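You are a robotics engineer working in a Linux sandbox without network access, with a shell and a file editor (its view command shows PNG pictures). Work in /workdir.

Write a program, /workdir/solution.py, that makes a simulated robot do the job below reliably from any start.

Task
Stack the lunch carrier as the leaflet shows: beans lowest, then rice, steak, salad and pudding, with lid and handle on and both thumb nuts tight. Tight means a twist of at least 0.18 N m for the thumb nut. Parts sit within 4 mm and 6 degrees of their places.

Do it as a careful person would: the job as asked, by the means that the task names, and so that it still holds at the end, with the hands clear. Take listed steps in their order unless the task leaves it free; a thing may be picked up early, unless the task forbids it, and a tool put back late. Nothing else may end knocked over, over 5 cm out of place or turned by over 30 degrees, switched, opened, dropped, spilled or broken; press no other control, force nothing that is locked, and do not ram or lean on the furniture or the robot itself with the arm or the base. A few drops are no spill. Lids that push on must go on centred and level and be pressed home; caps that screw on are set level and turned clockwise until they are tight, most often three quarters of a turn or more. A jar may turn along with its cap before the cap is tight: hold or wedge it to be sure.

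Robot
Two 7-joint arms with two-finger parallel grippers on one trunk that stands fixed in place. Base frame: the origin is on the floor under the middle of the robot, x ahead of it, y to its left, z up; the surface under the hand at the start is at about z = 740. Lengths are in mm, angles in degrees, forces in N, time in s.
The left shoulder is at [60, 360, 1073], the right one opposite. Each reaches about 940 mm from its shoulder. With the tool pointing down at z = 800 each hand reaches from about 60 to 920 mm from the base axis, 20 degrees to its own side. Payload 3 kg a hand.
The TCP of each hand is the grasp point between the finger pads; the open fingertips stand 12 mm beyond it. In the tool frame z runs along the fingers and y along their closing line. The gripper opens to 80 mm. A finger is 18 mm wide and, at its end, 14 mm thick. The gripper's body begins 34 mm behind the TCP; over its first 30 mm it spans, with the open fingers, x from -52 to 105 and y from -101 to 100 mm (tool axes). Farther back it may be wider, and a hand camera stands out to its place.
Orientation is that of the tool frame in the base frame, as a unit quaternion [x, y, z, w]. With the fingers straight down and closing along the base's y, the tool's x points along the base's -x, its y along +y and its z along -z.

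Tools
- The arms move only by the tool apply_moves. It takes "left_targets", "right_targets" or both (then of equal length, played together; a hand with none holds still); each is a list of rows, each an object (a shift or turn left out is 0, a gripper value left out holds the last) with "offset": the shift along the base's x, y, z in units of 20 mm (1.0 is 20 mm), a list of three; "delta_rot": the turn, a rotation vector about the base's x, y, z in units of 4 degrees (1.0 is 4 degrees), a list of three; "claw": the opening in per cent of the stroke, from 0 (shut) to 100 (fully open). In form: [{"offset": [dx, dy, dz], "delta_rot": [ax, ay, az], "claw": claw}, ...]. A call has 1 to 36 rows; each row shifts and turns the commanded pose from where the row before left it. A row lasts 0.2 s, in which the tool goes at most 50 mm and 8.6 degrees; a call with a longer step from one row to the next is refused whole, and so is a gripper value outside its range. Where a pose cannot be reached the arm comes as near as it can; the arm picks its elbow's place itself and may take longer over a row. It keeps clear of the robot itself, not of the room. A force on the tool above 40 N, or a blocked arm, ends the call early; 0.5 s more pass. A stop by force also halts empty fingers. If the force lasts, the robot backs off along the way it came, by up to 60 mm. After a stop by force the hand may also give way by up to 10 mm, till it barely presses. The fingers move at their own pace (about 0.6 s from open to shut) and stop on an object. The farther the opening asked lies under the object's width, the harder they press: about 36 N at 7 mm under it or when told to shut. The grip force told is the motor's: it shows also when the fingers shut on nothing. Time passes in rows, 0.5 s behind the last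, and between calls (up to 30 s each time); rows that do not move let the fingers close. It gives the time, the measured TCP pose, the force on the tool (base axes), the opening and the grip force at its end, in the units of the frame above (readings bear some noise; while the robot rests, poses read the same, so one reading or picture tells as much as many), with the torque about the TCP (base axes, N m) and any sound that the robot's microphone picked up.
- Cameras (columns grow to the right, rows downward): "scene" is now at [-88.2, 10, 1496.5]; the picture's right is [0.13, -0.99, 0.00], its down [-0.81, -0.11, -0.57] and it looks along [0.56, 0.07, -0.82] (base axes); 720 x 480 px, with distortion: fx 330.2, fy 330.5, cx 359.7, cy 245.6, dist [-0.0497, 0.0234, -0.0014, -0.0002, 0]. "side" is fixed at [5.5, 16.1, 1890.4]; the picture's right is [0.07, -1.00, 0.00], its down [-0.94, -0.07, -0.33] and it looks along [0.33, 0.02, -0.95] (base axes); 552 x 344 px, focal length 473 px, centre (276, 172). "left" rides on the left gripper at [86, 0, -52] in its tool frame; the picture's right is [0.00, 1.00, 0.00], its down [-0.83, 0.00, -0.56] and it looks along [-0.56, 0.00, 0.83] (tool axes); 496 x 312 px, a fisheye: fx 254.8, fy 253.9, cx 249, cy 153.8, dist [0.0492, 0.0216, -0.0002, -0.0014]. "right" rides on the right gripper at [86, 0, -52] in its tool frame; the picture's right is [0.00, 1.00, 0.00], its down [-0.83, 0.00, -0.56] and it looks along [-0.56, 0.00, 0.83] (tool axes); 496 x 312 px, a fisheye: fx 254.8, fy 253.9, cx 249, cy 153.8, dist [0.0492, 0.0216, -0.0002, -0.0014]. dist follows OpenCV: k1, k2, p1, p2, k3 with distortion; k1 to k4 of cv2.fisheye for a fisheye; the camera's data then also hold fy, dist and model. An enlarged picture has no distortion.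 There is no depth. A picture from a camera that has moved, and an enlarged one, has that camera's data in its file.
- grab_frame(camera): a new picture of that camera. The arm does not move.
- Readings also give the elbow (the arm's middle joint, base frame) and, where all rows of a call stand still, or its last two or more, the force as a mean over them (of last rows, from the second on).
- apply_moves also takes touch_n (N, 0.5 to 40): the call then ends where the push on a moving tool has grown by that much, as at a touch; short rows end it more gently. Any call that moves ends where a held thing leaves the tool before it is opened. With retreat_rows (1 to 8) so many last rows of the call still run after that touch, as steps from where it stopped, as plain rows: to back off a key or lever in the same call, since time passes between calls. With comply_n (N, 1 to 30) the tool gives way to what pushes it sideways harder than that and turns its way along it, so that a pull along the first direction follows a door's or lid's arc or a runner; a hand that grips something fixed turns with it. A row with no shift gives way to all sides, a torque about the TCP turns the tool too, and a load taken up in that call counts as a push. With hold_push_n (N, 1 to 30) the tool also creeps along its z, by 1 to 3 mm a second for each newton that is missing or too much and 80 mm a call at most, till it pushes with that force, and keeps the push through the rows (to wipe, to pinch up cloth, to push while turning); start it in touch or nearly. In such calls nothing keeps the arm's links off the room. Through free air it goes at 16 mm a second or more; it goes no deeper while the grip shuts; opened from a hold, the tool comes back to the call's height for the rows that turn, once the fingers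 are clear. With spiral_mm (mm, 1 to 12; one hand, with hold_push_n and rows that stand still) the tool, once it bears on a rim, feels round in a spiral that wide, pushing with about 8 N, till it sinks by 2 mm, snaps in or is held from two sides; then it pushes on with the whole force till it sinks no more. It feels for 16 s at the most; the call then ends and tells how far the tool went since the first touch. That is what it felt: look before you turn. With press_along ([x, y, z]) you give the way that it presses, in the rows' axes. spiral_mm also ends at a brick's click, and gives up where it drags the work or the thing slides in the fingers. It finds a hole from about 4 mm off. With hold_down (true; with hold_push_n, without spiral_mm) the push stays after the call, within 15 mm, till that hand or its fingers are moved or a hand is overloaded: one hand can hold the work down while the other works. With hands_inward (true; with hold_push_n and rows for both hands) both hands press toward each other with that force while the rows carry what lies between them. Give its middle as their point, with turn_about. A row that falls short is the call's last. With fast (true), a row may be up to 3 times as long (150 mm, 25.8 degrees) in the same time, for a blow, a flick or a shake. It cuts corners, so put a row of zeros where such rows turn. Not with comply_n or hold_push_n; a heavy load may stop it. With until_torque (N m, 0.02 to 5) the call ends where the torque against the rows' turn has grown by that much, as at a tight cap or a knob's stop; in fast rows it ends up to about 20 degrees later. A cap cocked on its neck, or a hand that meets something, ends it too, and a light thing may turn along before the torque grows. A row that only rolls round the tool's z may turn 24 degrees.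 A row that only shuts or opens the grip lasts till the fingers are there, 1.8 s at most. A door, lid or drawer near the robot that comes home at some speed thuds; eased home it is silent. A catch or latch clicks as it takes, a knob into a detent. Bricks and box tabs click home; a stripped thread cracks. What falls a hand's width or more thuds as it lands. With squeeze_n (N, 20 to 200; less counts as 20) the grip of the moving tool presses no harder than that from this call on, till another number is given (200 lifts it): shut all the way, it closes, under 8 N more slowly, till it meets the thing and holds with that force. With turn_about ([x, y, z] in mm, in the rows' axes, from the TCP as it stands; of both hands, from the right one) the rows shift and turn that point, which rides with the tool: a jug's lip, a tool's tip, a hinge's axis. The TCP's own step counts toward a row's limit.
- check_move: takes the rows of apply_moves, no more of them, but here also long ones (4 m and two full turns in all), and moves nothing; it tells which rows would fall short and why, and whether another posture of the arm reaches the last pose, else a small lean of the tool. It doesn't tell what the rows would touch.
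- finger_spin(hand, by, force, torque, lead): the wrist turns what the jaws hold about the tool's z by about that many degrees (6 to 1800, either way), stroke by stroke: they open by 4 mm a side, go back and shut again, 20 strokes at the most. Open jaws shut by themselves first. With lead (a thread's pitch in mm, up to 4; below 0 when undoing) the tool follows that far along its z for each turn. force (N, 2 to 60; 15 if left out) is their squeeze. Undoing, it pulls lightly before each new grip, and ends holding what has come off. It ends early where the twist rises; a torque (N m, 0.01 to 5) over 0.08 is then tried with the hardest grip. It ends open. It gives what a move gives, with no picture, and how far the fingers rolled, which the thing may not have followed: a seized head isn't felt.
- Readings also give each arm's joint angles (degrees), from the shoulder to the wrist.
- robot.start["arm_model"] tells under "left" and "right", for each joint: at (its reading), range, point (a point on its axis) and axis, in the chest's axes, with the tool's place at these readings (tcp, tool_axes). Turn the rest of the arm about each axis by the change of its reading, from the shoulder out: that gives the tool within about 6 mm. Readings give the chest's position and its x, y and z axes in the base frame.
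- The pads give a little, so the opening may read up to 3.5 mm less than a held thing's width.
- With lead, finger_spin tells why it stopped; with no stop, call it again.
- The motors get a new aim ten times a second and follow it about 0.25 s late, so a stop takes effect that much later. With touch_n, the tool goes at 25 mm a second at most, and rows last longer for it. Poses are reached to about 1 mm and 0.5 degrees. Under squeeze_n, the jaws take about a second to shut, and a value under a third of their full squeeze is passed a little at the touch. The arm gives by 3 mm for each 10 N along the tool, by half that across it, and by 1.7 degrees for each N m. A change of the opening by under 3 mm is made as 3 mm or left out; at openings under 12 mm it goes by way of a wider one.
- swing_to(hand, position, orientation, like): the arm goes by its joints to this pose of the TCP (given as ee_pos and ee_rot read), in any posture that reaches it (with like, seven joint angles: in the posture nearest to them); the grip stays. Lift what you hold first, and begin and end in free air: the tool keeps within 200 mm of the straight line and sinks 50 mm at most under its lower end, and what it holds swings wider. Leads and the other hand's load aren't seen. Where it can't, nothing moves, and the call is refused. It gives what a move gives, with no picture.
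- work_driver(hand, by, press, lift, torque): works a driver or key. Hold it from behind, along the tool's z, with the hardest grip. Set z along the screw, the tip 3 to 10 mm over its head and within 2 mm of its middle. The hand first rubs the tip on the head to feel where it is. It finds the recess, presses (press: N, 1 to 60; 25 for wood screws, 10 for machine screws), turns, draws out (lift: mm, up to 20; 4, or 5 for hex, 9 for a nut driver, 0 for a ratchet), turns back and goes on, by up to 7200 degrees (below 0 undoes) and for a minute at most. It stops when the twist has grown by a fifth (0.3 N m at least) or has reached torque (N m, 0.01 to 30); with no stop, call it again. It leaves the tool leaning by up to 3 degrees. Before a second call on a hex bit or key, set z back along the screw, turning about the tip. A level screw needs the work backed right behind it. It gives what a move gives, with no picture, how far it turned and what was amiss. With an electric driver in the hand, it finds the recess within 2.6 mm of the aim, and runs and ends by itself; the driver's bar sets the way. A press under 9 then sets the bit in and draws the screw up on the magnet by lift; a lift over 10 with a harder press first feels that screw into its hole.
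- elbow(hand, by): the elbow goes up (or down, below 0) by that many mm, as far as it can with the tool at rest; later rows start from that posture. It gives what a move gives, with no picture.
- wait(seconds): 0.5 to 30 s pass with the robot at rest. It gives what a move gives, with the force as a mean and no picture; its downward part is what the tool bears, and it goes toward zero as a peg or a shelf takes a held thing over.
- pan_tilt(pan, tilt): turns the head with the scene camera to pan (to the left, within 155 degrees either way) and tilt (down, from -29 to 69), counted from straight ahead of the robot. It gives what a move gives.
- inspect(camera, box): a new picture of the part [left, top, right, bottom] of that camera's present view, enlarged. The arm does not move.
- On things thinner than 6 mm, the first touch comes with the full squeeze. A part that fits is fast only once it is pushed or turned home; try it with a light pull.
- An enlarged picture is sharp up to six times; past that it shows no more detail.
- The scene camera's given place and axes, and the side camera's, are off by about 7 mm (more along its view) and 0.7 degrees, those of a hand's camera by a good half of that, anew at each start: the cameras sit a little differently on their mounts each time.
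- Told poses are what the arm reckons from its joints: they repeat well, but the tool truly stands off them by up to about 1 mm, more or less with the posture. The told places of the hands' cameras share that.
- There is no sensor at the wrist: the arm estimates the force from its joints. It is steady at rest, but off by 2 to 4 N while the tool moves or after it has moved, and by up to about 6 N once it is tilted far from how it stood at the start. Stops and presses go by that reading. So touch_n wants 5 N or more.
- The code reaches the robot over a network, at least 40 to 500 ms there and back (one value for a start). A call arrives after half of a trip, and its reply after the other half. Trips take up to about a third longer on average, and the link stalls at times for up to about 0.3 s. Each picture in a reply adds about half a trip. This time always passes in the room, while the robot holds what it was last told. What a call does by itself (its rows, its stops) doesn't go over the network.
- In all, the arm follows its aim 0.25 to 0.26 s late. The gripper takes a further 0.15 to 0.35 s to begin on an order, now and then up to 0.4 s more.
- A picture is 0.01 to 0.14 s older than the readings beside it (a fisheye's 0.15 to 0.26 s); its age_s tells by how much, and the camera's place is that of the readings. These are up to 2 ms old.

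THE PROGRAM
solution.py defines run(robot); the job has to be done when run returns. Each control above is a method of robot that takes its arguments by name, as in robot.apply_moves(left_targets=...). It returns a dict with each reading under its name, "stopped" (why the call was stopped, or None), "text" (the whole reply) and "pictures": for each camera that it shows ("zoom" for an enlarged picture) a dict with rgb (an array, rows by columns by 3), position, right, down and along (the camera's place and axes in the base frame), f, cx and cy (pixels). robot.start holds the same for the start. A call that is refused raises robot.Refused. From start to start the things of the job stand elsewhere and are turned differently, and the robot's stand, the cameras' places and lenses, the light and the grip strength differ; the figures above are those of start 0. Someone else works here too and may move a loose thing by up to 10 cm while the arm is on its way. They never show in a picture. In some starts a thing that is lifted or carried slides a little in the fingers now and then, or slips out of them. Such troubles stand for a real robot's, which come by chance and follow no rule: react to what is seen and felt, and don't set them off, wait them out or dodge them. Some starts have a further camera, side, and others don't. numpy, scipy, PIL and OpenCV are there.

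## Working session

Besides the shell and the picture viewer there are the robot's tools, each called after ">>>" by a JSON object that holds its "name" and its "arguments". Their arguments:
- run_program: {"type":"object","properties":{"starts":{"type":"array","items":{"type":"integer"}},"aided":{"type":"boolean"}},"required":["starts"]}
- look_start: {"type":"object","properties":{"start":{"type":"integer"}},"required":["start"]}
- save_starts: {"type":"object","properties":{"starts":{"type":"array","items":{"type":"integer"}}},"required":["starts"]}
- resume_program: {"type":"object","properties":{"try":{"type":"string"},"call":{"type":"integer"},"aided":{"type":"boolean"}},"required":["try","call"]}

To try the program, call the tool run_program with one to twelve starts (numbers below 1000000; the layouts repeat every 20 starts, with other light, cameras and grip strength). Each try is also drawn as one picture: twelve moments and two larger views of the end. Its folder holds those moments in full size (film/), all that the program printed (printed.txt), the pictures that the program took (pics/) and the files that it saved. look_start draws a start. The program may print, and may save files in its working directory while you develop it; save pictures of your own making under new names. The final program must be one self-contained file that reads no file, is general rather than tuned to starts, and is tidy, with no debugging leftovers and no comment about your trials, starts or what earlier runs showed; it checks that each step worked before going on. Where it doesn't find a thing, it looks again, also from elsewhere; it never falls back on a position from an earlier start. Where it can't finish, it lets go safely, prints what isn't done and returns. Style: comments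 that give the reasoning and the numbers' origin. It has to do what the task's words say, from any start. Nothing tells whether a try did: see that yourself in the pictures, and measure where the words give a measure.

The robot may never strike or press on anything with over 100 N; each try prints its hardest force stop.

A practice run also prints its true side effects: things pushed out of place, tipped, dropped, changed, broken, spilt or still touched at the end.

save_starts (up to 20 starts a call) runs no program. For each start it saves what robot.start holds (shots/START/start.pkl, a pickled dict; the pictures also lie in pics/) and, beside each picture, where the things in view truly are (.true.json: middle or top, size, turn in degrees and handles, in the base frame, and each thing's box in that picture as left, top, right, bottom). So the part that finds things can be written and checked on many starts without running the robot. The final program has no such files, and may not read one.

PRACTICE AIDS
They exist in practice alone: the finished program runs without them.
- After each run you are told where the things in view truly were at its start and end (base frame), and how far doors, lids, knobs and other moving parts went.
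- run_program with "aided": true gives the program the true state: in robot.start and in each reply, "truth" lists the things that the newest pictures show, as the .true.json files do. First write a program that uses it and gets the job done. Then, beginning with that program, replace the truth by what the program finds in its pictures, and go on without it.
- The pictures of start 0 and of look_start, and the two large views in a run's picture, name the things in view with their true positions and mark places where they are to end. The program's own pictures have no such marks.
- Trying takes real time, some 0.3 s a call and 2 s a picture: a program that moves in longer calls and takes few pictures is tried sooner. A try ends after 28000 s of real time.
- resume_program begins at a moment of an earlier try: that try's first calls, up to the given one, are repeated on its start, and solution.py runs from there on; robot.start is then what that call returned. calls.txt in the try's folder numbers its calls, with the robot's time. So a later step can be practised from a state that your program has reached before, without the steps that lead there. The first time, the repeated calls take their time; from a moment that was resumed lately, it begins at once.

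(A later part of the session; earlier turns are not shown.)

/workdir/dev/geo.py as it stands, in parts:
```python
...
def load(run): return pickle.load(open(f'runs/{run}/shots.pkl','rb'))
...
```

View /workdir/pics/a.png

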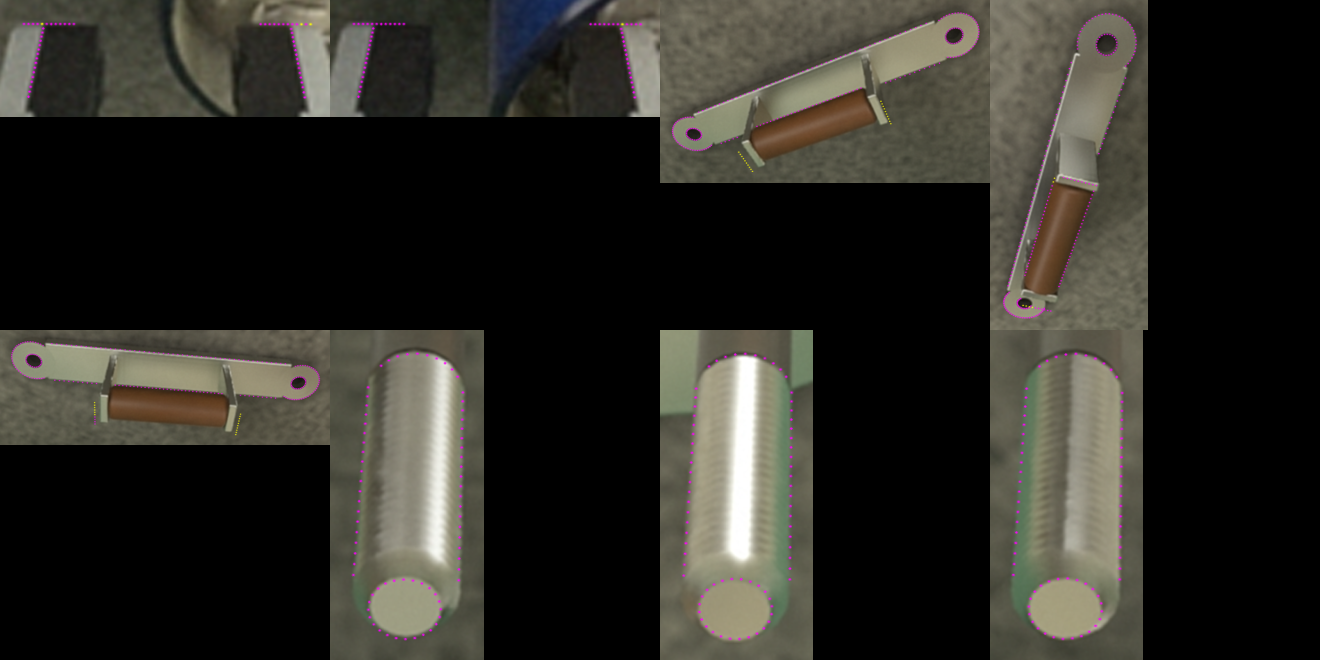

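```bash
cd /workdir; ls; ls src dev runs; wc -l src/* dev/*; cat src/a_geom.py src/c_fit.py
```

```text
dev
mont.py
pics
runs
shots
solution.py
src
start0
dev:
g1.py
g2.py
g3.py
geo.py
x0.py
x1.py

runs:
002_start3
003_start3
004_start3
005_start2
006_start2
007_start2
008_start8

src:
a_geom.py
c_fit.py
   79 src/a_geom.py
  257 src/c_fit.py
    7 dev/g1.py
    7 dev/g2.py
   13 dev/g3.py
  140 dev/geo.py
   43 dev/x0.py
   69 dev/x1.py
  615 total
import itertools
import math

import cv2
import numpy as np
from scipy import ndimage, optimize
from scipy.spatial.transform import Rotation

# --------------------------------------------------------------------------------------------
# Poses: 4 x 4 matrices, in mm and degrees
# --------------------------------------------------------------------------------------------

UP = np.array([0.0, 0.0, 1.0])


def rigid(position=(0, 0, 0), turn=(0, 0, 0)):
    """The pose at a position, turned by a rotation vector."""
    pose = np.eye(4)
    pose[:3, :3] = cv2.Rodrigues(np.radians(np.asarray(turn, float)))[0]
    pose[:3, 3] = position
    return pose


def upright(x, y, z, yaw):
    return rigid((x, y, z), (0, 0, yaw))


def pointing_down(x, y, z, yaw):
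    """A tool pose with the fingers straight down and the tool's x along the heading yaw."""
    return upright(x, y, z, yaw) @ rigid(turn=(180, 0, 0))


def shifted(pose, step):
    return rigid(step) @ pose


def raised(pose, z):
    return shifted(pose, (0, 0, z - pose[2, 3]))


def apply(pose, points):
    return np.asarray(points, float) @ pose[:3, :3].T + pose[:3, 3]


def inverse(pose):
    return np.linalg.inv(pose)


def yaw_of(pose):
    return math.degrees(math.atan2(pose[1, 0], pose[0, 0]))


def tilt_of(pose):
    return math.degrees(math.acos(min(1.0, abs(pose[2, 2]))))


def wrap(angle, period=360.0):
    return (angle + period / 2) % period - period / 2


def unit(vectors):
    return vectors / np.maximum(np.linalg.norm(vectors, axis=-1, keepdims=True), 1e-9)


def dot(a, b):
    return np.sum(a * b, axis=-1)


def step_between(a, b):
    """Shift and rotation vector, in the base's axes, that lead from pose a to pose b."""
    turn = Rotation.from_matrix(b[:3, :3] @ a[:3, :3].T).as_rotvec(degrees=True)
    return b[:3, 3] - a[:3, 3], turn


def apart(a, b):
    """The distance between two poses on the table's plane."""
    return float(np.linalg.norm(a[:2, 3] - b[:2, 3]))


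# --------------------------------------------------------------------------------------------
# Fitting edge models to pictures
# --------------------------------------------------------------------------------------------

def camera_pose(picture):
    """The told pose of a picture's camera: x to the right, y down, z along the view."""
    pose = np.eye(4)
    u, _, vt = np.linalg.svd(np.stack([picture[k] for k in ("right", "down", "along")], 1))
    pose[:3, :3], pose[:3, 3] = u @ vt, picture["position"]
    return pose


class View:
    """An enlarged, hence undistorted, picture. mount corrects the camera's told pose."""

    def __init__(self, picture, mount=np.eye(4), tool=None, opening=0.0):
        self.told = camera_pose(picture)
        self.pose = self.told @ mount
        self.tool, self.opening = tool, opening
        self.f = picture["f"]
        # The told centre counts from the picture's corner, the arrays from a pixel's middle.
        self.centre = np.array([picture["cx"], picture["cy"]]) - 0.5
        self.rgb = picture["rgb"].astype(np.float32)
        self.size = np.array(self.rgb.shape[1::-1])
        # On a log scale an edge counts by its ratio of brightness, whatever the exposure;
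        # the added 20 levels keep the grain in dark places from counting.
        self.tone = cv2.GaussianBlur(np.log(self.rgb + 20), (0, 0), 0.8)
        self.fields = {}

    def grain(self, blur):
        """Edge directions, as (cos, sin) of twice their angle, seen at a blur in pixels.

        A clean edge gives length 1; speckle and food, with edges every way, give about 0.
        Returns the field and the factor by which it is smaller than the picture.
        """
        level = max(0, round(2 * math.log2(blur)))
        if level not in self.fields:
            shrink = 2 ** (level / 2)
            small = cv2.resize(self.tone, None, fx=1 / shrink, fy=1 / shrink,
                               interpolation=cv2.INTER_AREA)
            gx, gy = (cv2.Sobel(small, cv2.CV_32F, *d, scale=0.25) for d in ((1, 0), (0, 1)))
            tensor = np.stack([gx * gx - gy * gy, 2 * gx * gy, gx * gx + gy * gy], 2).mean(3)
            tensor = cv2.GaussianBlur(tensor, (0, 0), 0.7)
            self.fields[level] = tensor[..., :2] / (tensor[..., 2:] + (FULL_EDGE / 2) ** 2), shrink
        return self.fields[level]

    def project(self, seen):
        """Pixels of points given in the camera's own frame."""
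        return self.f * seen[..., :2] / np.maximum(seen[..., 2:], 1.0) + self.centre

    def pixels(self, points):
        return self.project(apply(inverse(self.pose), points))

    def covers(self, pixels, margin=2):
        return np.all((pixels >= margin) & (pixels <= self.size - 1 - margin), axis=-1)

    def colours(self, points):
        """The colours at those of the points that lie in the picture."""
        pixels = self.pixels(points)
        pixels = pixels[self.covers(pixels)]
        return sample(self.rgb, pixels[:, None])[:, 0] if len(pixels) else np.zeros((0, 3))

    def behind_hand(self, points):
        """Which of the points the camera's own fingers or gripper hide."""
        if self.tool is None:
            return np.zeros(len(points), bool)
        into_tool = inverse(self.tool)
        return hidden(apply(into_tool, points), apply(into_tool, self.pose[:3, 3]),
                      hand_solids(self.opening))


def sample(image, pixels, border=cv2.BORDER_REPLICATE):
    pixels = np.asarray(pixels, np.float32)
    return cv2.remap(image, pixels[..., 0], pixels[..., 1], cv2.INTER_LINEAR, borderMode=border)


def hidden(points, eye, solids):
    """Which points one of the solids hides from the eye.

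    A solid is (low corner, high corner, round): a box, or the upright cylinder within it.
    """
    ray = eye - points
    ray[np.abs(ray) < 1e-6] = 1e-6
    out = np.zeros(len(points), bool)
    for low, high, is_round in solids:
        near, far = np.sort([(low - points) / ray, (high - points) / ray], axis=0)
        if is_round:
            off, flat = points[:, :2] - np.add(low, high)[:2] / 2, ray[:, :2]
            a, b = dot(flat, flat), dot(off, flat)
            root = np.sqrt(np.maximum(b * b - a * (dot(off, off) - (high[0] - low[0]) ** 2 / 4), 0))
            near[:, 0], far[:, 0] = (-b - root) / a, (-b + root) / a
        out |= np.maximum(near.max(1), 0) < np.minimum(far.min(1), 1)
    return out


class Probes:
    """The visible points of a shape's edges in one view, with their normals in the picture."""

    def __init__(self, shape, view, pose, screens=()):
        """screens: further (shape, pose) that may stand in the line of sight."""
        eye = apply(inverse(pose), view.pose[:3, 3])
        edges = shape.edges(eye)
        counts = [len(e.points) for e in edges]
        points = np.vstack([e.points for e in edges])
        tangents = np.vstack([np.gradient(e.points, axis=0) for e in edges])
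        world = apply(pose, points)
        pixels = view.pixels(world)
        along = unit(view.pixels(apply(pose, points + 0.01 * tangents)) - pixels)
        depth = apply(inverse(view.pose), world)[:, 2]
        keep = view.covers(pixels, 4) & (depth > 20) & ~hidden(points, eye, shape.solids)
        if shape.behind_hand:
            keep &= ~view.behind_hand(world)
        for other, place in screens:
            into = inverse(place)
            keep &= ~hidden(apply(into, world), apply(into, view.pose[:3, 3]), other.solids)
        self.view, self.keep = view, keep
        self.points, self.pixels, self.along = points[keep], pixels[keep], along[keep]
        # With rows growing downward this normal points to the right of the edge's run.
        self.normal = np.stack([-self.along[:, 1], self.along[:, 0]], 1)
        self.scale = view.f / depth[keep]
        self.edge = np.repeat(np.arange(len(edges)), counts)[keep]
        self.sense = np.repeat([e.sense for e in edges], counts)[keep]
        self.name = np.repeat([e.name for e in edges], counts)[keep]

    def contrast(self, offsets):
        """The step in tone across each probe at these offsets (pixels) along its normal.

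        Neighbours on an edge are averaged first: that cancels the table's speckle, not the edge.
        """
        grid = self.pixels[:, None] + offsets[None, :, None] * self.normal[:, None]
        step = (sample(self.view.tone, grid + self.normal[:, None])
                - sample(self.view.tone, grid - self.normal[:, None]))
        index = np.flatnonzero(self.keep)
        total, count = step.copy(), np.ones(len(step))
        for k in (1, 2):
            joined = (index[k:] - index[:-k] == k) & (self.edge[k:] == self.edge[:-k])
            total[k:] += step[:-k] * joined[:, None, None]
            total[:-k] += step[k:] * joined[:, None, None]
            count[k:] += joined
            count[:-k] += joined
        step = total / count[:, None, None]
        strength = np.sqrt(np.mean(step ** 2, axis=2))
        return np.where(step.sum(2) * self.sense[:, None] < 0, 0.0, strength)

    def search(self, reach):
        """Find each probe's edge within reach (mm) of where it is expected."""
        self.reach = np.clip(reach * self.scale, 2.0, 60.0)
        if not len(self.points):
            self.shift = self.weight = np.zeros(0)
            return self
        width = int(self.reach.max()) + 1
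        offsets = np.arange(-width, width + 1.0)
        c = self.contrast(offsets)
        peak = (c[:, 1:-1] >= c[:, :-2]) & (c[:, 1:-1] > c[:, 2:])
        away = offsets[None, 1:-1] / self.reach[:, None]
        merit = peak * np.sqrt(c[:, 1:-1]) * np.exp(-0.7 * away ** 2) * (np.abs(away) <= 1)
        rows, best = np.arange(len(c)), merit.argmax(1) + 1
        before, at, after = c[rows, best - 1], c[rows, best], c[rows, best + 1]
        self.shift = offsets[best] + 0.5 * (after - before) / np.maximum(
            2 * at - before - after, 1e-6) * (merit.max(1) > 0)
        self.weight = np.clip(at / FULL_EDGE, 0, 1) * (at > FAINT_EDGE) * (merit.max(1) > 0)
        return self

    def misses(self, seen_from):
        """Pixels by which the edges found lie off the shape, at this pose in the camera's frame."""
        pixels = self.view.project(apply(seen_from, self.points))
        return dot(pixels - self.pixels, self.normal) - self.shift

    def hits(self):
        """Which probes have an edge within a pixel and a quarter, or 0.25 mm if that is more."""
        return (self.weight > 0) & (np.abs(self.shift) < np.maximum(1.25, 0.25 * self.scale))


def scan(shape, views, guess, half, step, turns=(0,), screens=(), most=120):
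    """The best match of a shape on a grid of level shifts and turns round a guess.

    Returns (score, pose); the score is 1 if every edge is there and about 0 by chance.
    """
    span = np.arange(-round(half / step), round(half / step) + 1) * step
    shifts = np.stack(np.meshgrid(span, span, [0]), -1).reshape(-1, 3).astype(np.float32)
    best = (-1.0, guess)
    for turn in turns:
        pose = upright(*guess[:3, 3], turn) @ rigid(-guess[:3, 3]) @ guess
        total, count = np.zeros(len(shifts)), 0
        for view in views:
            probes = Probes(shape, view, pose, screens)
            if not len(probes.points):
                continue
            some = slice(None, None, -(-len(probes.points) // most))
            field, shrink = view.grain(0.7 * step * np.median(probes.scale))
            into = inverse(view.pose)
            seen = (apply(into @ pose, probes.points[some]).astype(np.float32)[None]
                    + (shifts @ into[:3, :3].T.astype(np.float32))[:, None])
            pixels = (view.project(seen) + 0.5) / shrink - 0.5
            nx, ny = probes.normal[some].T
            found = sample(field, pixels, cv2.BORDER_CONSTANT)
            total += found[..., 0] @ (nx * nx - ny * ny) + found[..., 1] @ (2 * nx * ny)
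            count += len(nx)
        score = total / max(count, 20)
        if score.max() > best[0]:
            best = (float(score.max()), shifted(pose, shifts[score.argmax()]))
    return best


def adjust(probes, seen_from, x, sigma):
    """Least squares for the unknowns x, each held to zero within its sigma.

    seen_from(x) gives, for each set of probes, the shape's pose in the camera's frame.
    """
    def misses(values):
        return np.concatenate([p.misses(t) for p, t in zip(probes, seen_from(values))])

    weight = np.concatenate([p.weight for p in probes])
    reach = np.concatenate([p.reach for p in probes])
    x, free = x.copy(), np.flatnonzero(sigma)
    now = misses(x)
    slope = np.stack([(misses(x + 0.01 * np.eye(len(x))[k]) - now) / 0.01 for k in free], 1)
    prior, step = sigma[free] ** -2.0, np.zeros(len(free))
    for share in (0.6, 0.4, 0.25, 0.25, 0.25):
        # Cauchy weights drop the probes that took a neighbouring edge. Neighbours share their
        # pixels, so about five probes count as one measurement good to a pixel.
        w = 0.2 * weight / (1 + ((now + slope @ step) / np.maximum(share * reach, 0.6)) ** 2)
        step = -np.linalg.solve(slope.T @ (w[:, None] * slope) + np.diag(prior),
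                                slope.T @ (w * now) + prior * x[free])
    x[free] += step
    return x


class Fit:
    """A shape's pose, refined in one or more views from a guess.

    sigma says how far the guess may be off along and about the shape's own axes.
    """

    def __init__(self, shape, views, guess, sigma, reaches, screens=()):
        x, sigma = np.zeros(6), np.array(sigma, float)
        cameras = [inverse(v.pose) for v in views]

        def pose(values):
            return guess @ rigid(values[:3], values[3:])

        def probes(reach):
            return [Probes(shape, v, pose(x), screens).search(reach) for v in views]

        for reach in reaches:
            x = adjust(probes(reach), lambda values: [c @ pose(values) for c in cameras], x, sigma)
        final = probes(reaches[-1])
        self.pose = pose(x)
        self.hits = np.concatenate([p.hits() for p in final])
        self.names = np.concatenate([p.name for p in final])

    def share(self, *names):
        """The share of the visible edges (with these names) that the pictures confirm."""
        chosen = np.isin(self.names, names) if names else np.ones(len(self.hits), bool)
        return float(self.hits[chosen].sum() / max(chosen.sum(), 8))
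```

```bash
cd /workdir; cat dev/geo.py; cat dev/x0.py; cat mont.py
```

```text
exec(open('src/a_geom.py').read()); exec(open('src/c_fit.py').read())
import pickle, collections
FULL_EDGE=0.12; FAINT_EDGE=0.025
Edge=collections.namedtuple('Edge','name points sense')
def arc(name,x,y,z,r,a0=0,a1=360,sense=0,n=None):
    a=np.radians(np.linspace(a0,a1,n or 40,endpoint=False))
    return Edge(name,np.stack([x+r*np.cos(a),y+r*np.sin(a),z+0*a],1),sense)
def line(name,p,q,sense=0,n=20): return Edge(name,np.linspace(p,q,n),sense)
def flanks(name,x,y,r,z0,z1,eye,n=20):
    d=eye[:2]-(x,y); a=math.atan2(d[1],d[0]); b=math.acos(min(1,r/np.linalg.norm(d)))
    return [line(name,(x+r*math.cos(t),y+r*math.sin(t),z0),(x+r*math.cos(t),y+r*math.sin(t),z1),n=n) for t in (a+b,a-b)]
def cyl(x,y,r,z0,z1): return (np.array([x-r,y-r,z0]),np.array([x+r,y+r,z1]),True)
def box(lo,hi): return (np.array(lo,float),np.array(hi,float),False)
def hand_solids(w): return [box((-11,s*w/2 if s>0 else -w/2-26,-40),(11,w/2+26 if s>0 else -w/2,13)) for s in (1,-1)]+[box((-25,-100,-90),(22,100,-35))]
def load(run): return pickle.load(open(f'runs/{run}/shots.pkl','rb'))
def tool_of(s):
    h=s['cam']; T=np.eye(4); T[:3,:3]=Rotation.from_quat(s['state'][h+'_ee_rot']).as_matrix(); T[:3,3]=s['state'][h+'_ee_pos']; return T
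def view(s,m=np.eye(4)): return View(s['pic'],m,tool_of(s),s['state'][s['cam']+'_grip_width'])
def draw(v,probes,sc=2,crop=True):
    im=cv2.resize(v.rgb.astype(np.uint8)[:,:,::-1],None,fx=sc,fy=sc,interpolation=cv2.INTER_CUBIC).copy()
    for p in probes:
        h=p.hits() if hasattr(p,'weight') else np.ones(len(p.pixels),bool)
        for q,k in zip(p.pixels,h): cv2.circle(im,tuple(int(round(t*16)) for t in (q+.5)*sc-.5),12,(255,0,255) if k else (0,255,255),-1,cv2.LINE_AA,4)
    if crop:
        P=np.vstack([p.pixels for p in probes])*sc
        if len(P):
            lo=np.maximum(P.min(0)-25,0).astype(int); hi=(P.max(0)+25).astype(int); im=im[lo[1]:hi[1],lo[0]:hi[0]]
    return im
def sheet(ims,path,cols=3,size=500):
    out=[]
    for i in ims:
        k=size/max(i.shape[:2]); i=cv2.resize(i,None,fx=k,fy=k,interpolation=cv2.INTER_AREA if k<1 else cv2.INTER_CUBIC)
        o=np.zeros((size,size,3),np.uint8); o[:i.shape[0],:i.shape[1]]=i[:size,:size]; out.append(o)
    while len(out)%cols: out.append(np.zeros_like(out[0]))
    cv2.imwrite(path,np.vstack([np.hstack(out[k:k+cols]) for k in range(0,len(out),cols)]))
def bead(name,r,z,t,eye,n=120):
    a=np.radians(np.linspace(0,360,n,endpoint=False)); c=np.stack([r*np.cos(a),r*np.sin(a),z+0*a],1)
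    tan=np.stack([-np.sin(a),np.cos(a),0*a],1); side=unit(np.cross(tan,eye-c))
    return [Edge(name,c+t*side,1),Edge(name,c-t*side,-1)]
class Sh:
    behind_hand=True
    def __init__(s,G): s.G=G
class Pan(Sh):
    D=dict(r=54.2,z=40.6,t=1.4,ex=70,ez=32,er=11,hr=4,tab=9)
    @property
    def solids(s): return [cyl(0,0,52.6,0,39)]
    def edges(s,eye):
        G=s.G; E=bead('rim',G['r'],G['z'],G['t'],eye)
        for k in (1,-1):
            E+=[arc('hole',k*G['ex'],0,G['ez'],G['hr'],n=24),arc('ear',k*G['ex'],0,G['ez'],G['er'],90*(1-k)-120,90*(1-k)+120,n=36)]
        return E
class Lid(Sh):
    D=dict(r=56,z=6,kr=15.5,kz=23.5,ex=70,ez=24,er=11,hr=4)
    @property
    def solids(s): return [cyl(0,0,14.5,0,23)]+[cyl(k*70,0,10.3,0,23) for k in (1,-1)]
    def edges(s,eye):
        G=s.G; a=math.degrees(math.atan2(eye[1],eye[0])); E=[arc('disc',0,0,G['z'],G['r'],n=100),arc('knob',0,0,G['kz'],G['kr'],a+100,a+260,n=30)]+flanks('knob',0,0,G['kr'],17,22,eye,6)
        for k in (1,-1):
            E+=[arc('hole',k*G['ex'],0,G['ez'],G['hr'],n=24),arc('ear',k*G['ex'],0,G['ez'],G['er'],n=40)]
        return E
class Nut(Sh):
    D=dict(hr=3.2,hz=14,r=13.2,z=13)
    solids=[]
    def edges(s,eye):
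        G=s.G; return [arc('hole',0,0,G['hz'],G['hr'],n=30),arc('top',0,0,G['z'],G['r'],n=72)]
class Tip(Sh):
    D=dict(r=3,dr=2,jz=-25)
    solids=[]
    def edges(s,eye):
        G=s.G; a=math.degrees(math.atan2(eye[1],eye[0])); return [arc('top',0,0,0,G['dr'],n=24),arc('joint',0,0,G['jz'],G['r'],a-60,a+60,n=10)]+flanks('fl',0,0,G['r'],-24,-3,eye)
class Handle(Sh):
    D=dict(ex=70,ez=6,er=11,hr=4,hw=11,wz=36,wr=7.5,px=33,pz=44,pw=8)
    solids=[box((-33,-6,29),(33,6,43))]+[box((k*31-2,-7,6),(k*31+2,7,43)) for k in (1,-1)]
    def edges(s,eye):
        G=s.G; E=[]
        for k in (1,-1):
            E+=[arc('hole',k*G['ex'],0,G['ez'],G['hr'],n=24),arc('ear',k*G['ex'],0,G['ez'],G['er'],90*(1-k)-120,90*(1-k)+120,n=36)]
            E+=[line('plate',(-60,k*G['hw'],G['ez']),(60,k*G['hw'],G['ez']),n=50),line('post',(k*G['px'],-6,G['pz']),(k*G['px'],6,G['pz']),n=10)]
        d=eye[1:]-(0,G['wz']); a=math.atan2(d[1],d[0]); b=math.acos(G['wr']/np.linalg.norm(d))
        for t in (a+b,a-b):
            y,z=G['wr']*math.cos(t),G['wz']+G['wr']*math.sin(t); E.append(line('wood',(-25,y,z),(25,y,z),n=30))
        return E
NOM=rigid((86,0,-52),(-26.8,-26.8,87.08))
def ba(items,G,m0=np.eye(4),frozen=(),use_tool=False,reaches=(8,5,3,2,1.2,0.8,0.6),slack=0.001,fix_mount=None):
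    """items: (cls, shot, object key, pose0, sigma)"""
    keys=[(c,k) for c in G for k in G[c]]; objs=list(dict.fromkeys(i[2] for i in items))
    cams=list(dict.fromkeys(i[1]['run']+i[1]['cam'] for i in items)); shots=list(dict.fromkeys(id(i[1]) for i in items))
    nk=len(keys); n=nk+6*len(objs)+6*len(cams)+3*len(shots); x=np.zeros(n); sig=np.ones(n)
    sig[:nk]=[1e-3 if (c.__name__,k) in frozen else 1.5 for c,k in keys]
    for it in items: j=nk+6*objs.index(it[2]); sig[j:j+6]=np.maximum(it[4],1e-3)
    for c in range(len(cams)): j=nk+6*len(objs)+6*c; sig[j:j+6]=[4,4,4,.5,.5,.5]
    sig[n-3*len(shots):]=slack
    V=[view(i[1]) for i in items]
    def state(x,k):
        cls,s,o,p0,_=items[k]; g={kk:G[c][kk]+x[j] for j,(c,kk) in enumerate(keys) if issubclass(cls,c)}
        j=nk+6*objs.index(o); P=p0@rigid(x[j:j+3],x[j+3:j+6]); j=nk+6*len(objs)+6*cams.index(s['run']+s['cam']); m=m0@rigid(x[j:j+3],x[j+3:j+6])
        j=n-3*len(shots)+3*shots.index(id(s))
        V[k].pose=shifted((V[k].tool@NOM if use_tool else V[k].told)@m,x[j:j+3])
        if o.startswith('tool'): P=V[k].tool@P
        return cls(g),P
    for reach in reaches:
        Pr=[Probes(*(lambda sp:(sp[0],V[k],sp[1]))(state(x,k))).search(reach) for k in range(len(items))]
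        def res(x):
            out=[]
            for k,p in enumerate(Pr):
                sh,P=state(x,k); eye=apply(inverse(P),V[k].pose[:3,3]); p.points=np.vstack([e.points for e in sh.edges(eye)])[p.keep]
                out.append(p.misses(inverse(V[k].pose)@P))
            return np.concatenate(out)
        w0=np.concatenate([p.weight for p in Pr]); rc=np.concatenate([p.reach for p in Pr]); r=res(x)
        J=np.stack([(res(x+.01*np.eye(n)[j])-r)/.01 for j in range(n)],1); st=np.zeros(n); pri=sig**-2.
        if reach>2.5: pri[:nk]=1e4
        for sh in (.6,.4,.25,.25,.25):
            w=.2*w0/(1+((r+J@st)/np.maximum(sh*rc,.6))**2); H=J.T@(w[:,None]*J)+np.diag(pri); st=-np.linalg.solve(H,J.T@(w*r)+pri*x)
        x=x+st
    sd=np.sqrt(np.diag(np.linalg.inv(H)))
    Pr=[Probes(*(lambda sp:(sp[0],V[k],sp[1]))(state(x,k))).search(.8) for k in range(len(items))]
    print('hit',[round(float(p.hits().mean()),2) for p in Pr],'med',[round(float(np.median(np.abs(p.shift[p.weight>0]))),2) for p in Pr])
    for c in G: print(c.__name__,' '.join(f'{k}={G[c][k]+x[j]:.2f}({sd[j]:.2f})' for j,(cc,k) in enumerate(keys) if cc is c))
    for o in objs[:8]:
        k=[i[2] for i in items].index(o); P=state(x,k)[1]; print(o,P[:3,3].round(2),round(yaw_of(P),2),round(tilt_of(P),2))
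    for c,nm in enumerate(cams): j=nk+6*len(objs)+6*c; print(nm,x[j:j+6].round(2),sd[j:j+6].round(2))
    if slack>.01: print(x[n-3*len(shots):].reshape(-1,3).round(1).tolist())
    return V,Pr,x,state
def loadr(run):
    S=load(run)
    for s in S: s['run']=run.split('_')[1]
    return S

a_=math.radians(34.2); NOM=np.eye(4); NOM[:3,:3]=np.array([[0,1,0],[-math.cos(a_),0,-math.sin(a_)],[-math.sin(a_),0,math.cos(a_)]]).T; NOM[:3,3]=(86.4,0,-51.9)
def tool_of(s): return camera_pose(s['pic'])@inverse(NOM)
Pan.D.update(r=54,z=41,t=1.2,ez=34); Lid.D.update(z=9,kr=15.7,kz=22.2); Nut.D.update(hr=3.25,r=13.5); Tip.D.update(jz=-24)
class Fing(Sh):
    D=dict(x=8.7,z=10,y1=9,y2=9)
    solids=[]; behind_hand=False; w=80
    def edges(s,eye):
        G=s.G; w=s.w/2; E=[]
        for k in (1,-1):
            E+=[line('tip',(G['x'],k*(w+4),G['z']),(G['x'],k*(w+12.5),G['z']),n=12),line('seam',(G['x'],k*(w+G['y1']),9),(G['x'],k*(w+G['y2']),-3),n=16)]
        return E
def fing(w): return type('Fing',(Fing,),dict(w=w))
import numpy as np, time, pickle, math
from scipy.spatial.transform import Rotation as Rot
def down(yaw, pitch=0.0):
    """tool down, tool x at heading yaw; pitch about tool y"""
    c,s=math.cos(math.radians(yaw)),math.sin(math.radians(yaw))
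    R=np.array([[c,s,0],[s,-c,0],[0,0,-1.0]])
    return R@Rot.from_euler('y',pitch,degrees=True).as_matrix()
class X:
    def __init__(s,robot):
        s.r=robot; s.last=robot.start; s.shots=[]; s.n=0
    def pose(s,h):
        return np.array(s.last[h+'_ee_pos']),Rot.from_quat(s.last[h+'_ee_rot']).as_matrix()
    def rep(s,h,tag=''):
        l=s.last
        print(tag,'t',l['t'],h,l[h+'_ee_pos'],l[h+'_ee_rot'],'F',l[h+'_force'],'T',l[h+'_wrist_torque'],'w',l[h+'_grip_width'],l[h+'_grip_force'],l[h+'_joint angles'],l['stopped'],[x for x in l['text'].split('\n') if not x.startswith(('t:','left_','right_','chest','head'))])
    def rows(s,h,rows,**kw):
        for i in range(0,len(rows),36):
            s.last=s.r.apply_moves(**{h+'_targets':rows[i:i+36]},**kw)
            if s.last['stopped']: break
        s.rep(h)
    def move(s,h,p,R=None,step=40,astep=8,claw=None,**kw):
        p0,R0=s.pose(h)
        if R is None: R=R0
        d=np.array(p)-p0; w=Rot.from_matrix(R@R0.T).as_rotvec(degrees=True)
        n=max(1,int(math.ceil(max(np.linalg.norm(d)/step,np.linalg.norm(w)/astep))))
        rows=[dict(offset=list(d/n/20),delta_rot=list(w/n/4)) for _ in range(n)]
        if claw is not None: rows[0]['claw']=claw
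        s.rows(h,rows,**kw)
    def claw(s,h,v,**kw):
        s.rows(h,[dict(claw=v),{},{}],**kw)
    def shot(s,cam,box=None,tag=''):
        r=s.r.inspect(camera=cam,box=[int(b) for b in box]) if box is not None else s.r.grab_frame(camera=cam)
        p=list(r['pictures'].values())[0]
        s.shots.append(dict(cam=cam,tag=tag,pic=p,state={k:v for k,v in s.last.items() if k not in('pictures','arm_model')},truth=r.get('truth')))
        return p
    def save(s): pickle.dump(s.shots,open('shots.pkl','wb'))
    def truth(s,name): return [t for t in s.r.start['truth'] if t['name']==name]
    def look(s,h,target,dist,yaw,pitch=0,box=[124,72,372,238],tag=''):
        R=down(yaw,pitch)
        p=np.array(target)-R@(np.array([86,0,-52])+dist*np.array([-.5635,0,.826]))
        s.move(h,p,R)
        s.last=s.r.wait(seconds=0.5)
        s.shot(h,box,tag)
import sys,cv2,numpy as np
out=sys.argv[1]; cols=int(sys.argv[2]); sc=float(sys.argv[3])
ims=[cv2.imread(f) for f in sys.argv[4:]]
ims=[cv2.resize(i,None,fx=sc,fy=sc,interpolation=cv2.INTER_AREA if sc<1 else cv2.INTER_CUBIC) for i in ims]
h=max(i.shape[0] for i in ims); w=max(i.shape[1] for i in ims)
rows=(len(ims)+cols-1)//cols
M=np.zeros((rows*h,cols*w,3),np.uint8)
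for k,i in enumerate(ims): M[k//cols*h:k//cols*h+i.shape[0],k%cols*w:k%cols*w+i.shape[1]]=i
cv2.imwrite(out,M)
```

View /workdir/start0/pics/000_scene.png

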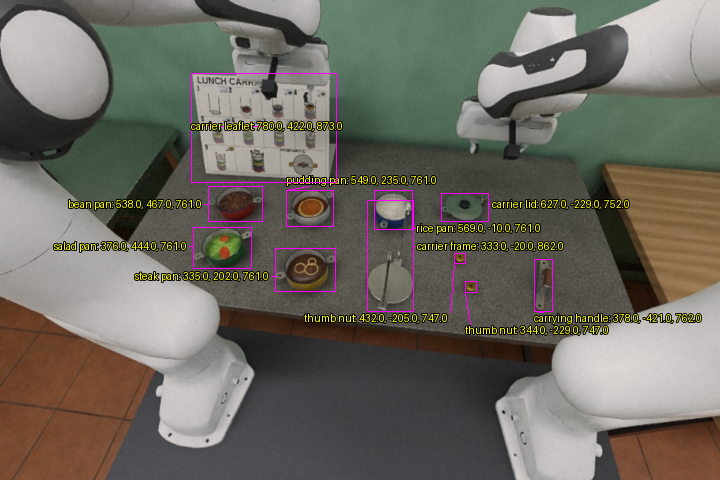

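```bash
cd /workdir; cat dev/x1.py; python3 -c "
import pickle,json,pprint
s=pickle.load(open('shots/3/start.pkl','rb'))
for k,v in s.items():
    if k not in('pictures','text'): print(k,v)
p=s['pictures']['scene']
print({k:v for k,v in p.items() if k!='rgb'})
"; ls shots/3/pics; python3 -c "
import json
for t in json.load(open('/workdir/shots/3/pics/000_scene.true.json'))['things']: print(t)"
```

```text
import numpy as np, time, pickle, math
from scipy.spatial.transform import Rotation as Rot
def down(yaw, pitch=0.0):
    """tool down, tool x at heading yaw; pitch about tool y"""
    c,s=math.cos(math.radians(yaw)),math.sin(math.radians(yaw))
    R=np.array([[c,s,0],[s,-c,0],[0,0,-1.0]])
    return R@Rot.from_euler('y',pitch,degrees=True).as_matrix()
class X:
    def __init__(s,robot):
        s.r=robot; s.last=robot.start; s.shots=[]; s.n=0
    def pose(s,h):
        return np.array(s.last[h+'_ee_pos']),Rot.from_quat(s.last[h+'_ee_rot']).as_matrix()
    def rep(s,h,tag=''):
        l=s.last
        print(tag,'t',l['t'],h,l[h+'_ee_pos'],l[h+'_ee_rot'],'F',l[h+'_force'],'T',l[h+'_wrist_torque'],'w',l[h+'_grip_width'],l[h+'_grip_force'],l[h+'_joint angles'],l['stopped'],[x for x in l['text'].split('\n') if not x.startswith(('t:','left_','right_','chest','head'))])
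    def rows(s,h,rows,**kw):
        for i in range(0,len(rows),36):
            s.last=s.r.apply_moves(**{h+'_targets':rows[i:i+36]},**kw)
            if s.last['stopped']: break
        s.rep(h)
    def move(s,h,p,R=None,step=40,astep=8,claw=None,**kw):
        p0,R0=s.pose(h)
        if R is None: R=R0
        d=np.array(p)-p0; w=Rot.from_matrix(R@R0.T).as_rotvec(degrees=True)
        n=max(1,int(math.ceil(max(np.linalg.norm(d)/step,np.linalg.norm(w)/astep))))
        rows=[dict(offset=list(d/n/20),delta_rot=list(w/n/4)) for _ in range(n)]
        if claw is not None: rows[0]['claw']=claw
        s.rows(h,rows,**kw)
    def claw(s,h,v,**kw):
        s.rows(h,[dict(claw=v),{},{}],**kw)
    def shot(s,cam,box=None,tag=''):
        r=s.r.inspect(camera=cam,box=[int(b) for b in box]) if box is not None else s.r.grab_frame(camera=cam)
        p=list(r['pictures'].values())[0]
        s.shots.append(dict(cam=cam,tag=tag,pic=p,state={k:v for k,v in s.last.items() if k not in('pictures','arm_model')},truth=r.get('truth')))
        return p
    def save(s): pickle.dump(s.shots,open('shots.pkl','wb'))
    def truth(s,name): return [t for t in s.r.start['truth'] if t['name']==name]
    def look(s,h,target,dist,yaw,pitch=0,box=[124,72,372,238],tag=''):
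        R=down(yaw,pitch)
        p=np.array(target)-R@(np.array([86,0,-52])+dist*np.array([-.5635,0,.826]))
        s.move(h,p,R)
        s.last=s.r.wait(seconds=0.5)
        s.shot(h,box,tag)
def wrap(a): return (a+180)%360-180
def uv(a): return np.array([math.cos(math.radians(a)),math.sin(math.radians(a)),0])
PARK={'left':[300,600,1200],'right':[300,-600,1200]}
class Y(X):
    def rep(s,h,tag=''):
        l=s.last
        print(tag,'t',l['t'],h[0],l[h+'_ee_pos'],'F',l[h+'_force'],'T',l[h+'_wrist_torque'],'w',l[h+'_grip_width'],l[h+'_grip_force'],[round(q) for q in l[h+'_joint angles']],(l['stopped'] or '')[:60],[x[:200] for x in l['text'].split('\n') if not x.startswith(('t:','left_','right_','chest','head','stopped')) and 'allow a turn' not in x])
    def yaw(s,h):
        R=s.pose(h)[1]; a=math.degrees(math.atan2(R[1,0],R[0,0]))
        return s.lift(h,a,s.pose(h)[0])
    def lift(s,h,a,p):
        hd=math.degrees(math.atan2(p[1]-(360 if h=='left' else -360),p[0]-60))
        mid=135 if h=='left' else 225
        return hd+mid+wrap(a-hd-mid)
    def go(s,h,p,yaw,step=30,astep=7,**kw):
        y0=s.yaw(h); y1=s.lift(h,yaw,p); p0=s.pose(h)[0]
        n=int(abs(y1-y0)//120)+1
        for k in range(1,n+1): s.move(h,p0+(np.array(p)-p0)*k/n,down(y0+(y1-y0)*k/n),step=step,astep=astep,**kw)
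    def now(s,name):
        r=s.r.grab_frame(camera='side')
        T=[t for t in r['truth'] if t['name']==name]
        if not T:
            for c in ('left','right','scene'):
                T=[t for t in s.r.grab_frame(camera=c)['truth'] if t['name']==name]
                if T: break
        print('   truth',[(t['name'],t['centre'],t['yaw'],t['tilt'],t['foot_top_z']) for t in T]); return T
stopped None
t 0.0
left_ee_pos [578.7, 144.8, 1042.5]
left_ee_rot [0.002, 1.0, -0.002, 0.001]
left_force [0.0, 0.0, 0.0]
left_wrist_torque [0.0, 0.0, 0.0]
left_grip_width 80.0
left_grip_force 0.1
left_joint angles [18.0, 3.9, 4.6, 118.1, -0.2, 57.8, 22.6]
left_elbow [156.1, 321.9, 1382.9]
right_ee_pos [547.6, -345.0, 1025.8]
right_ee_rot [0.001, 1.0, 0.0, 0.001]
right_force [0.0, 0.0, 0.0]
right_wrist_torque [0.0, 0.0, 0.0]
right_grip_width 80.0
right_grip_force 0.0
right_joint angles [1.2, -7.1, 0.5, 133.9, 0.1, 53.1, 1.8]
right_elbow [103.0, -358.1, 1397.0]
chest position [-0.0, 0.0, 1073.0]
chest axes [[1.0, -0.0002, 0.0], [0.0002, 1.0, 0.0], [0.0, 0.0, 1.0]]
head pan, tilt [4.5, 50.2]
arm_model {'left': {'at': [18.03, 3.87, 4.56, 118.15, -0.24, 57.8, 22.56], 'range': [[-164.0, 164.0], [-99.0, 99.0], [-164.0, 164.0], [6.0, 174.0], [-164.0, 164.0], [-33.0, 179.0], [-209.0, 119.0]], 'point': [[60.0, 360.0, 0.0], [60.0, 360.0, 0.0], [80.3, 353.4, 315.3], [156.3, 321.8, 309.7], [497.1, 179.3, 176.1], [497.1, 179.3, 176.1], [578.5, 145.0, 69.4]], 'axis': [[0.0, 0.0, -1.0], [0.3095, 0.9509, 0.0], [-0.0642, 0.0209, -0.9977], [0.3839, 0.9234, -0.0054], [-0.7819, 0.3281, 0.53], [0.3859, 0.9225, -0.0018], [-0.0024, 0.003, 1.0]], 'slides': [False, False, False, False, False, False, False], 'tcp': [578.8, 144.7, -30.6], 'tool_axes': [[-1.0, 0.0024, -0.0024], [0.0024, 1.0, -0.003], [0.0024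, -0.003, -1.0]]}, 'right': {'at': [1.21, -7.09, 0.55, 133.9, 0.09, 53.13, 1.8], 'range': [[-164.0, 164.0], [-99.0, 99.0], [-164.0, 164.0], [6.0, 174.0], [-164.0, 164.0], [-33.0, 179.0], [-209.0, 119.0]], 'point': [[60.0, -360.0, 0.0], [60.0, -360.0, 0.0], [21.0, -360.8, 313.6], [102.8, -358.3, 323.8], [459.5, -347.5, 159.7], [459.5, -347.5, 159.7], [547.6, -344.9, 52.8]], 'axis': [[0.0, 0.0, 1.0], [-0.0212, 0.9998, 0.0], [-0.1234, -0.0026, 0.9924], [-0.0307, 0.9995, -0.0012], [0.8003, 0.0239, -0.5992], [-0.0297, 0.9996, 0.0001], [0.001, 0.0002, -1.0]], 'slides': [False, False, False, False, False, False, False], 'tcp': [547.7, -344.9, -47.2], 'tool_axes': [[-1.0, 0.0017, -0.001], [0.0017, 1.0, 0.0002], [0.001, 0.0002, -1.0]]}}
{'position': array([ -82.2,    6.5, 1503.6]), 'right': array([ 0.0783, -0.9969,  0.    ]), 'down': array([-0.7656, -0.0601, -0.6404]), 'along': array([ 0.6385,  0.0501, -0.768 ]), 'f': 352.2, 'cx': 359.7, 'cy': 245.6, 'fy': 352.6, 'dist': array([-0.0497,  0.0234, -0.0014, -0.0002,  0.    ]), 'model': 'radial', 'age_s': 0.018}
000_left.json
000_left.png
000_left.true.json
000_right.json
000_right.png
000_right.true.json
000_scene.json
000_scene.png
000_scene.true.json
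000_side.json
000_side.png
000_side.true.json
{'name': 'carrier frame', 'centre': [637.0, 13.0, 862.0], 'size': [162.0, 120.0, 244.0], 'yaw': 113.0, 'tilt': 0, 'foot_top_z': [740.0, 984.0], 'box': [349, 146, 406, 235]}
{'name': 'bean pan', 'centre': [518.0, 463.0, 761.0], 'size': [162.0, 111.0, 42.0], 'yaw': -96.0, 'tilt': 0, 'foot_top_z': [740.0, 782.0], 'box': [186, 219, 240, 257]}
{'name': 'rice pan', 'centre': [555.0, -188.0, 761.0], 'size': [162.0, 111.0, 42.0], 'yaw': 158.0, 'tilt': 0, 'foot_top_z': [740.0, 782.0], 'box': [426, 217, 468, 259]}
{'name': 'steak pan', 'centre': [302.0, -63.0, 761.0], 'size': [162.0, 111.0, 42.0], 'yaw': 90.0, 'tilt': 0, 'foot_top_z': [740.0, 782.0], 'box': [367, 295, 437, 345]}
{'name': 'salad pan', 'centre': [318.0, 333.0, 761.0], 'size': [162.0, 111.0, 42.0], 'yaw': -75.0, 'tilt': 0, 'foot_top_z': [740.0, 782.0], 'box': [203, 280, 271, 327]}
{'name': 'pudding pan', 'centre': [512.0, 229.0, 761.0], 'size': [162.0, 111.0, 42.0], 'yaw': -56.0, 'tilt': 0, 'foot_top_z': [740.0, 782.0], 'box': [266, 224, 322, 264]}
{'name': 'carrier lid', 'centre': [630.0, -420.0, 752.0], 'size': [162.0, 112.0, 24.0], 'yaw': -126.0, 'tilt': 0, 'foot_top_z': [740.0, 764.0], 'box': [497, 210, 552, 242]}
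{'name': 'carrying handle', 'centre': [459.0, 23.0, 762.0], 'size': [162.0, 22.0, 44.0], 'yaw': -66.0, 'tilt': 0, 'foot_top_z': [740.0, 784.0], 'box': [340, 253, 397, 279]}
{'name': 'thumb nut', 'centre': [410.0, -284.0, 747.0], 'size': [27.0, 27.0, 14.0], 'yaw': -100.0, 'tilt': 0, 'foot_top_z': [740.0, 754.0], 'box': [482, 283, 494, 294]}
{'name': 'thumb nut', 'centre': [339.0, -336.0, 747.0], 'size': [27.0, 27.0, 14.0], 'yaw': -96.0, 'tilt': 0, 'foot_top_z': [740.0, 754.0], 'box': [508, 308, 520, 320]}
{'name': 'carrier leaflet', 'centre': [755.0, 451.0, 873.0], 'size': [420.0, 193.0, 265.0], 'yaw': -94.0, 'tilt': 0, 'foot_top_z': [740.0, 1005.0], 'box': [157, 97, 312, 214]}
```

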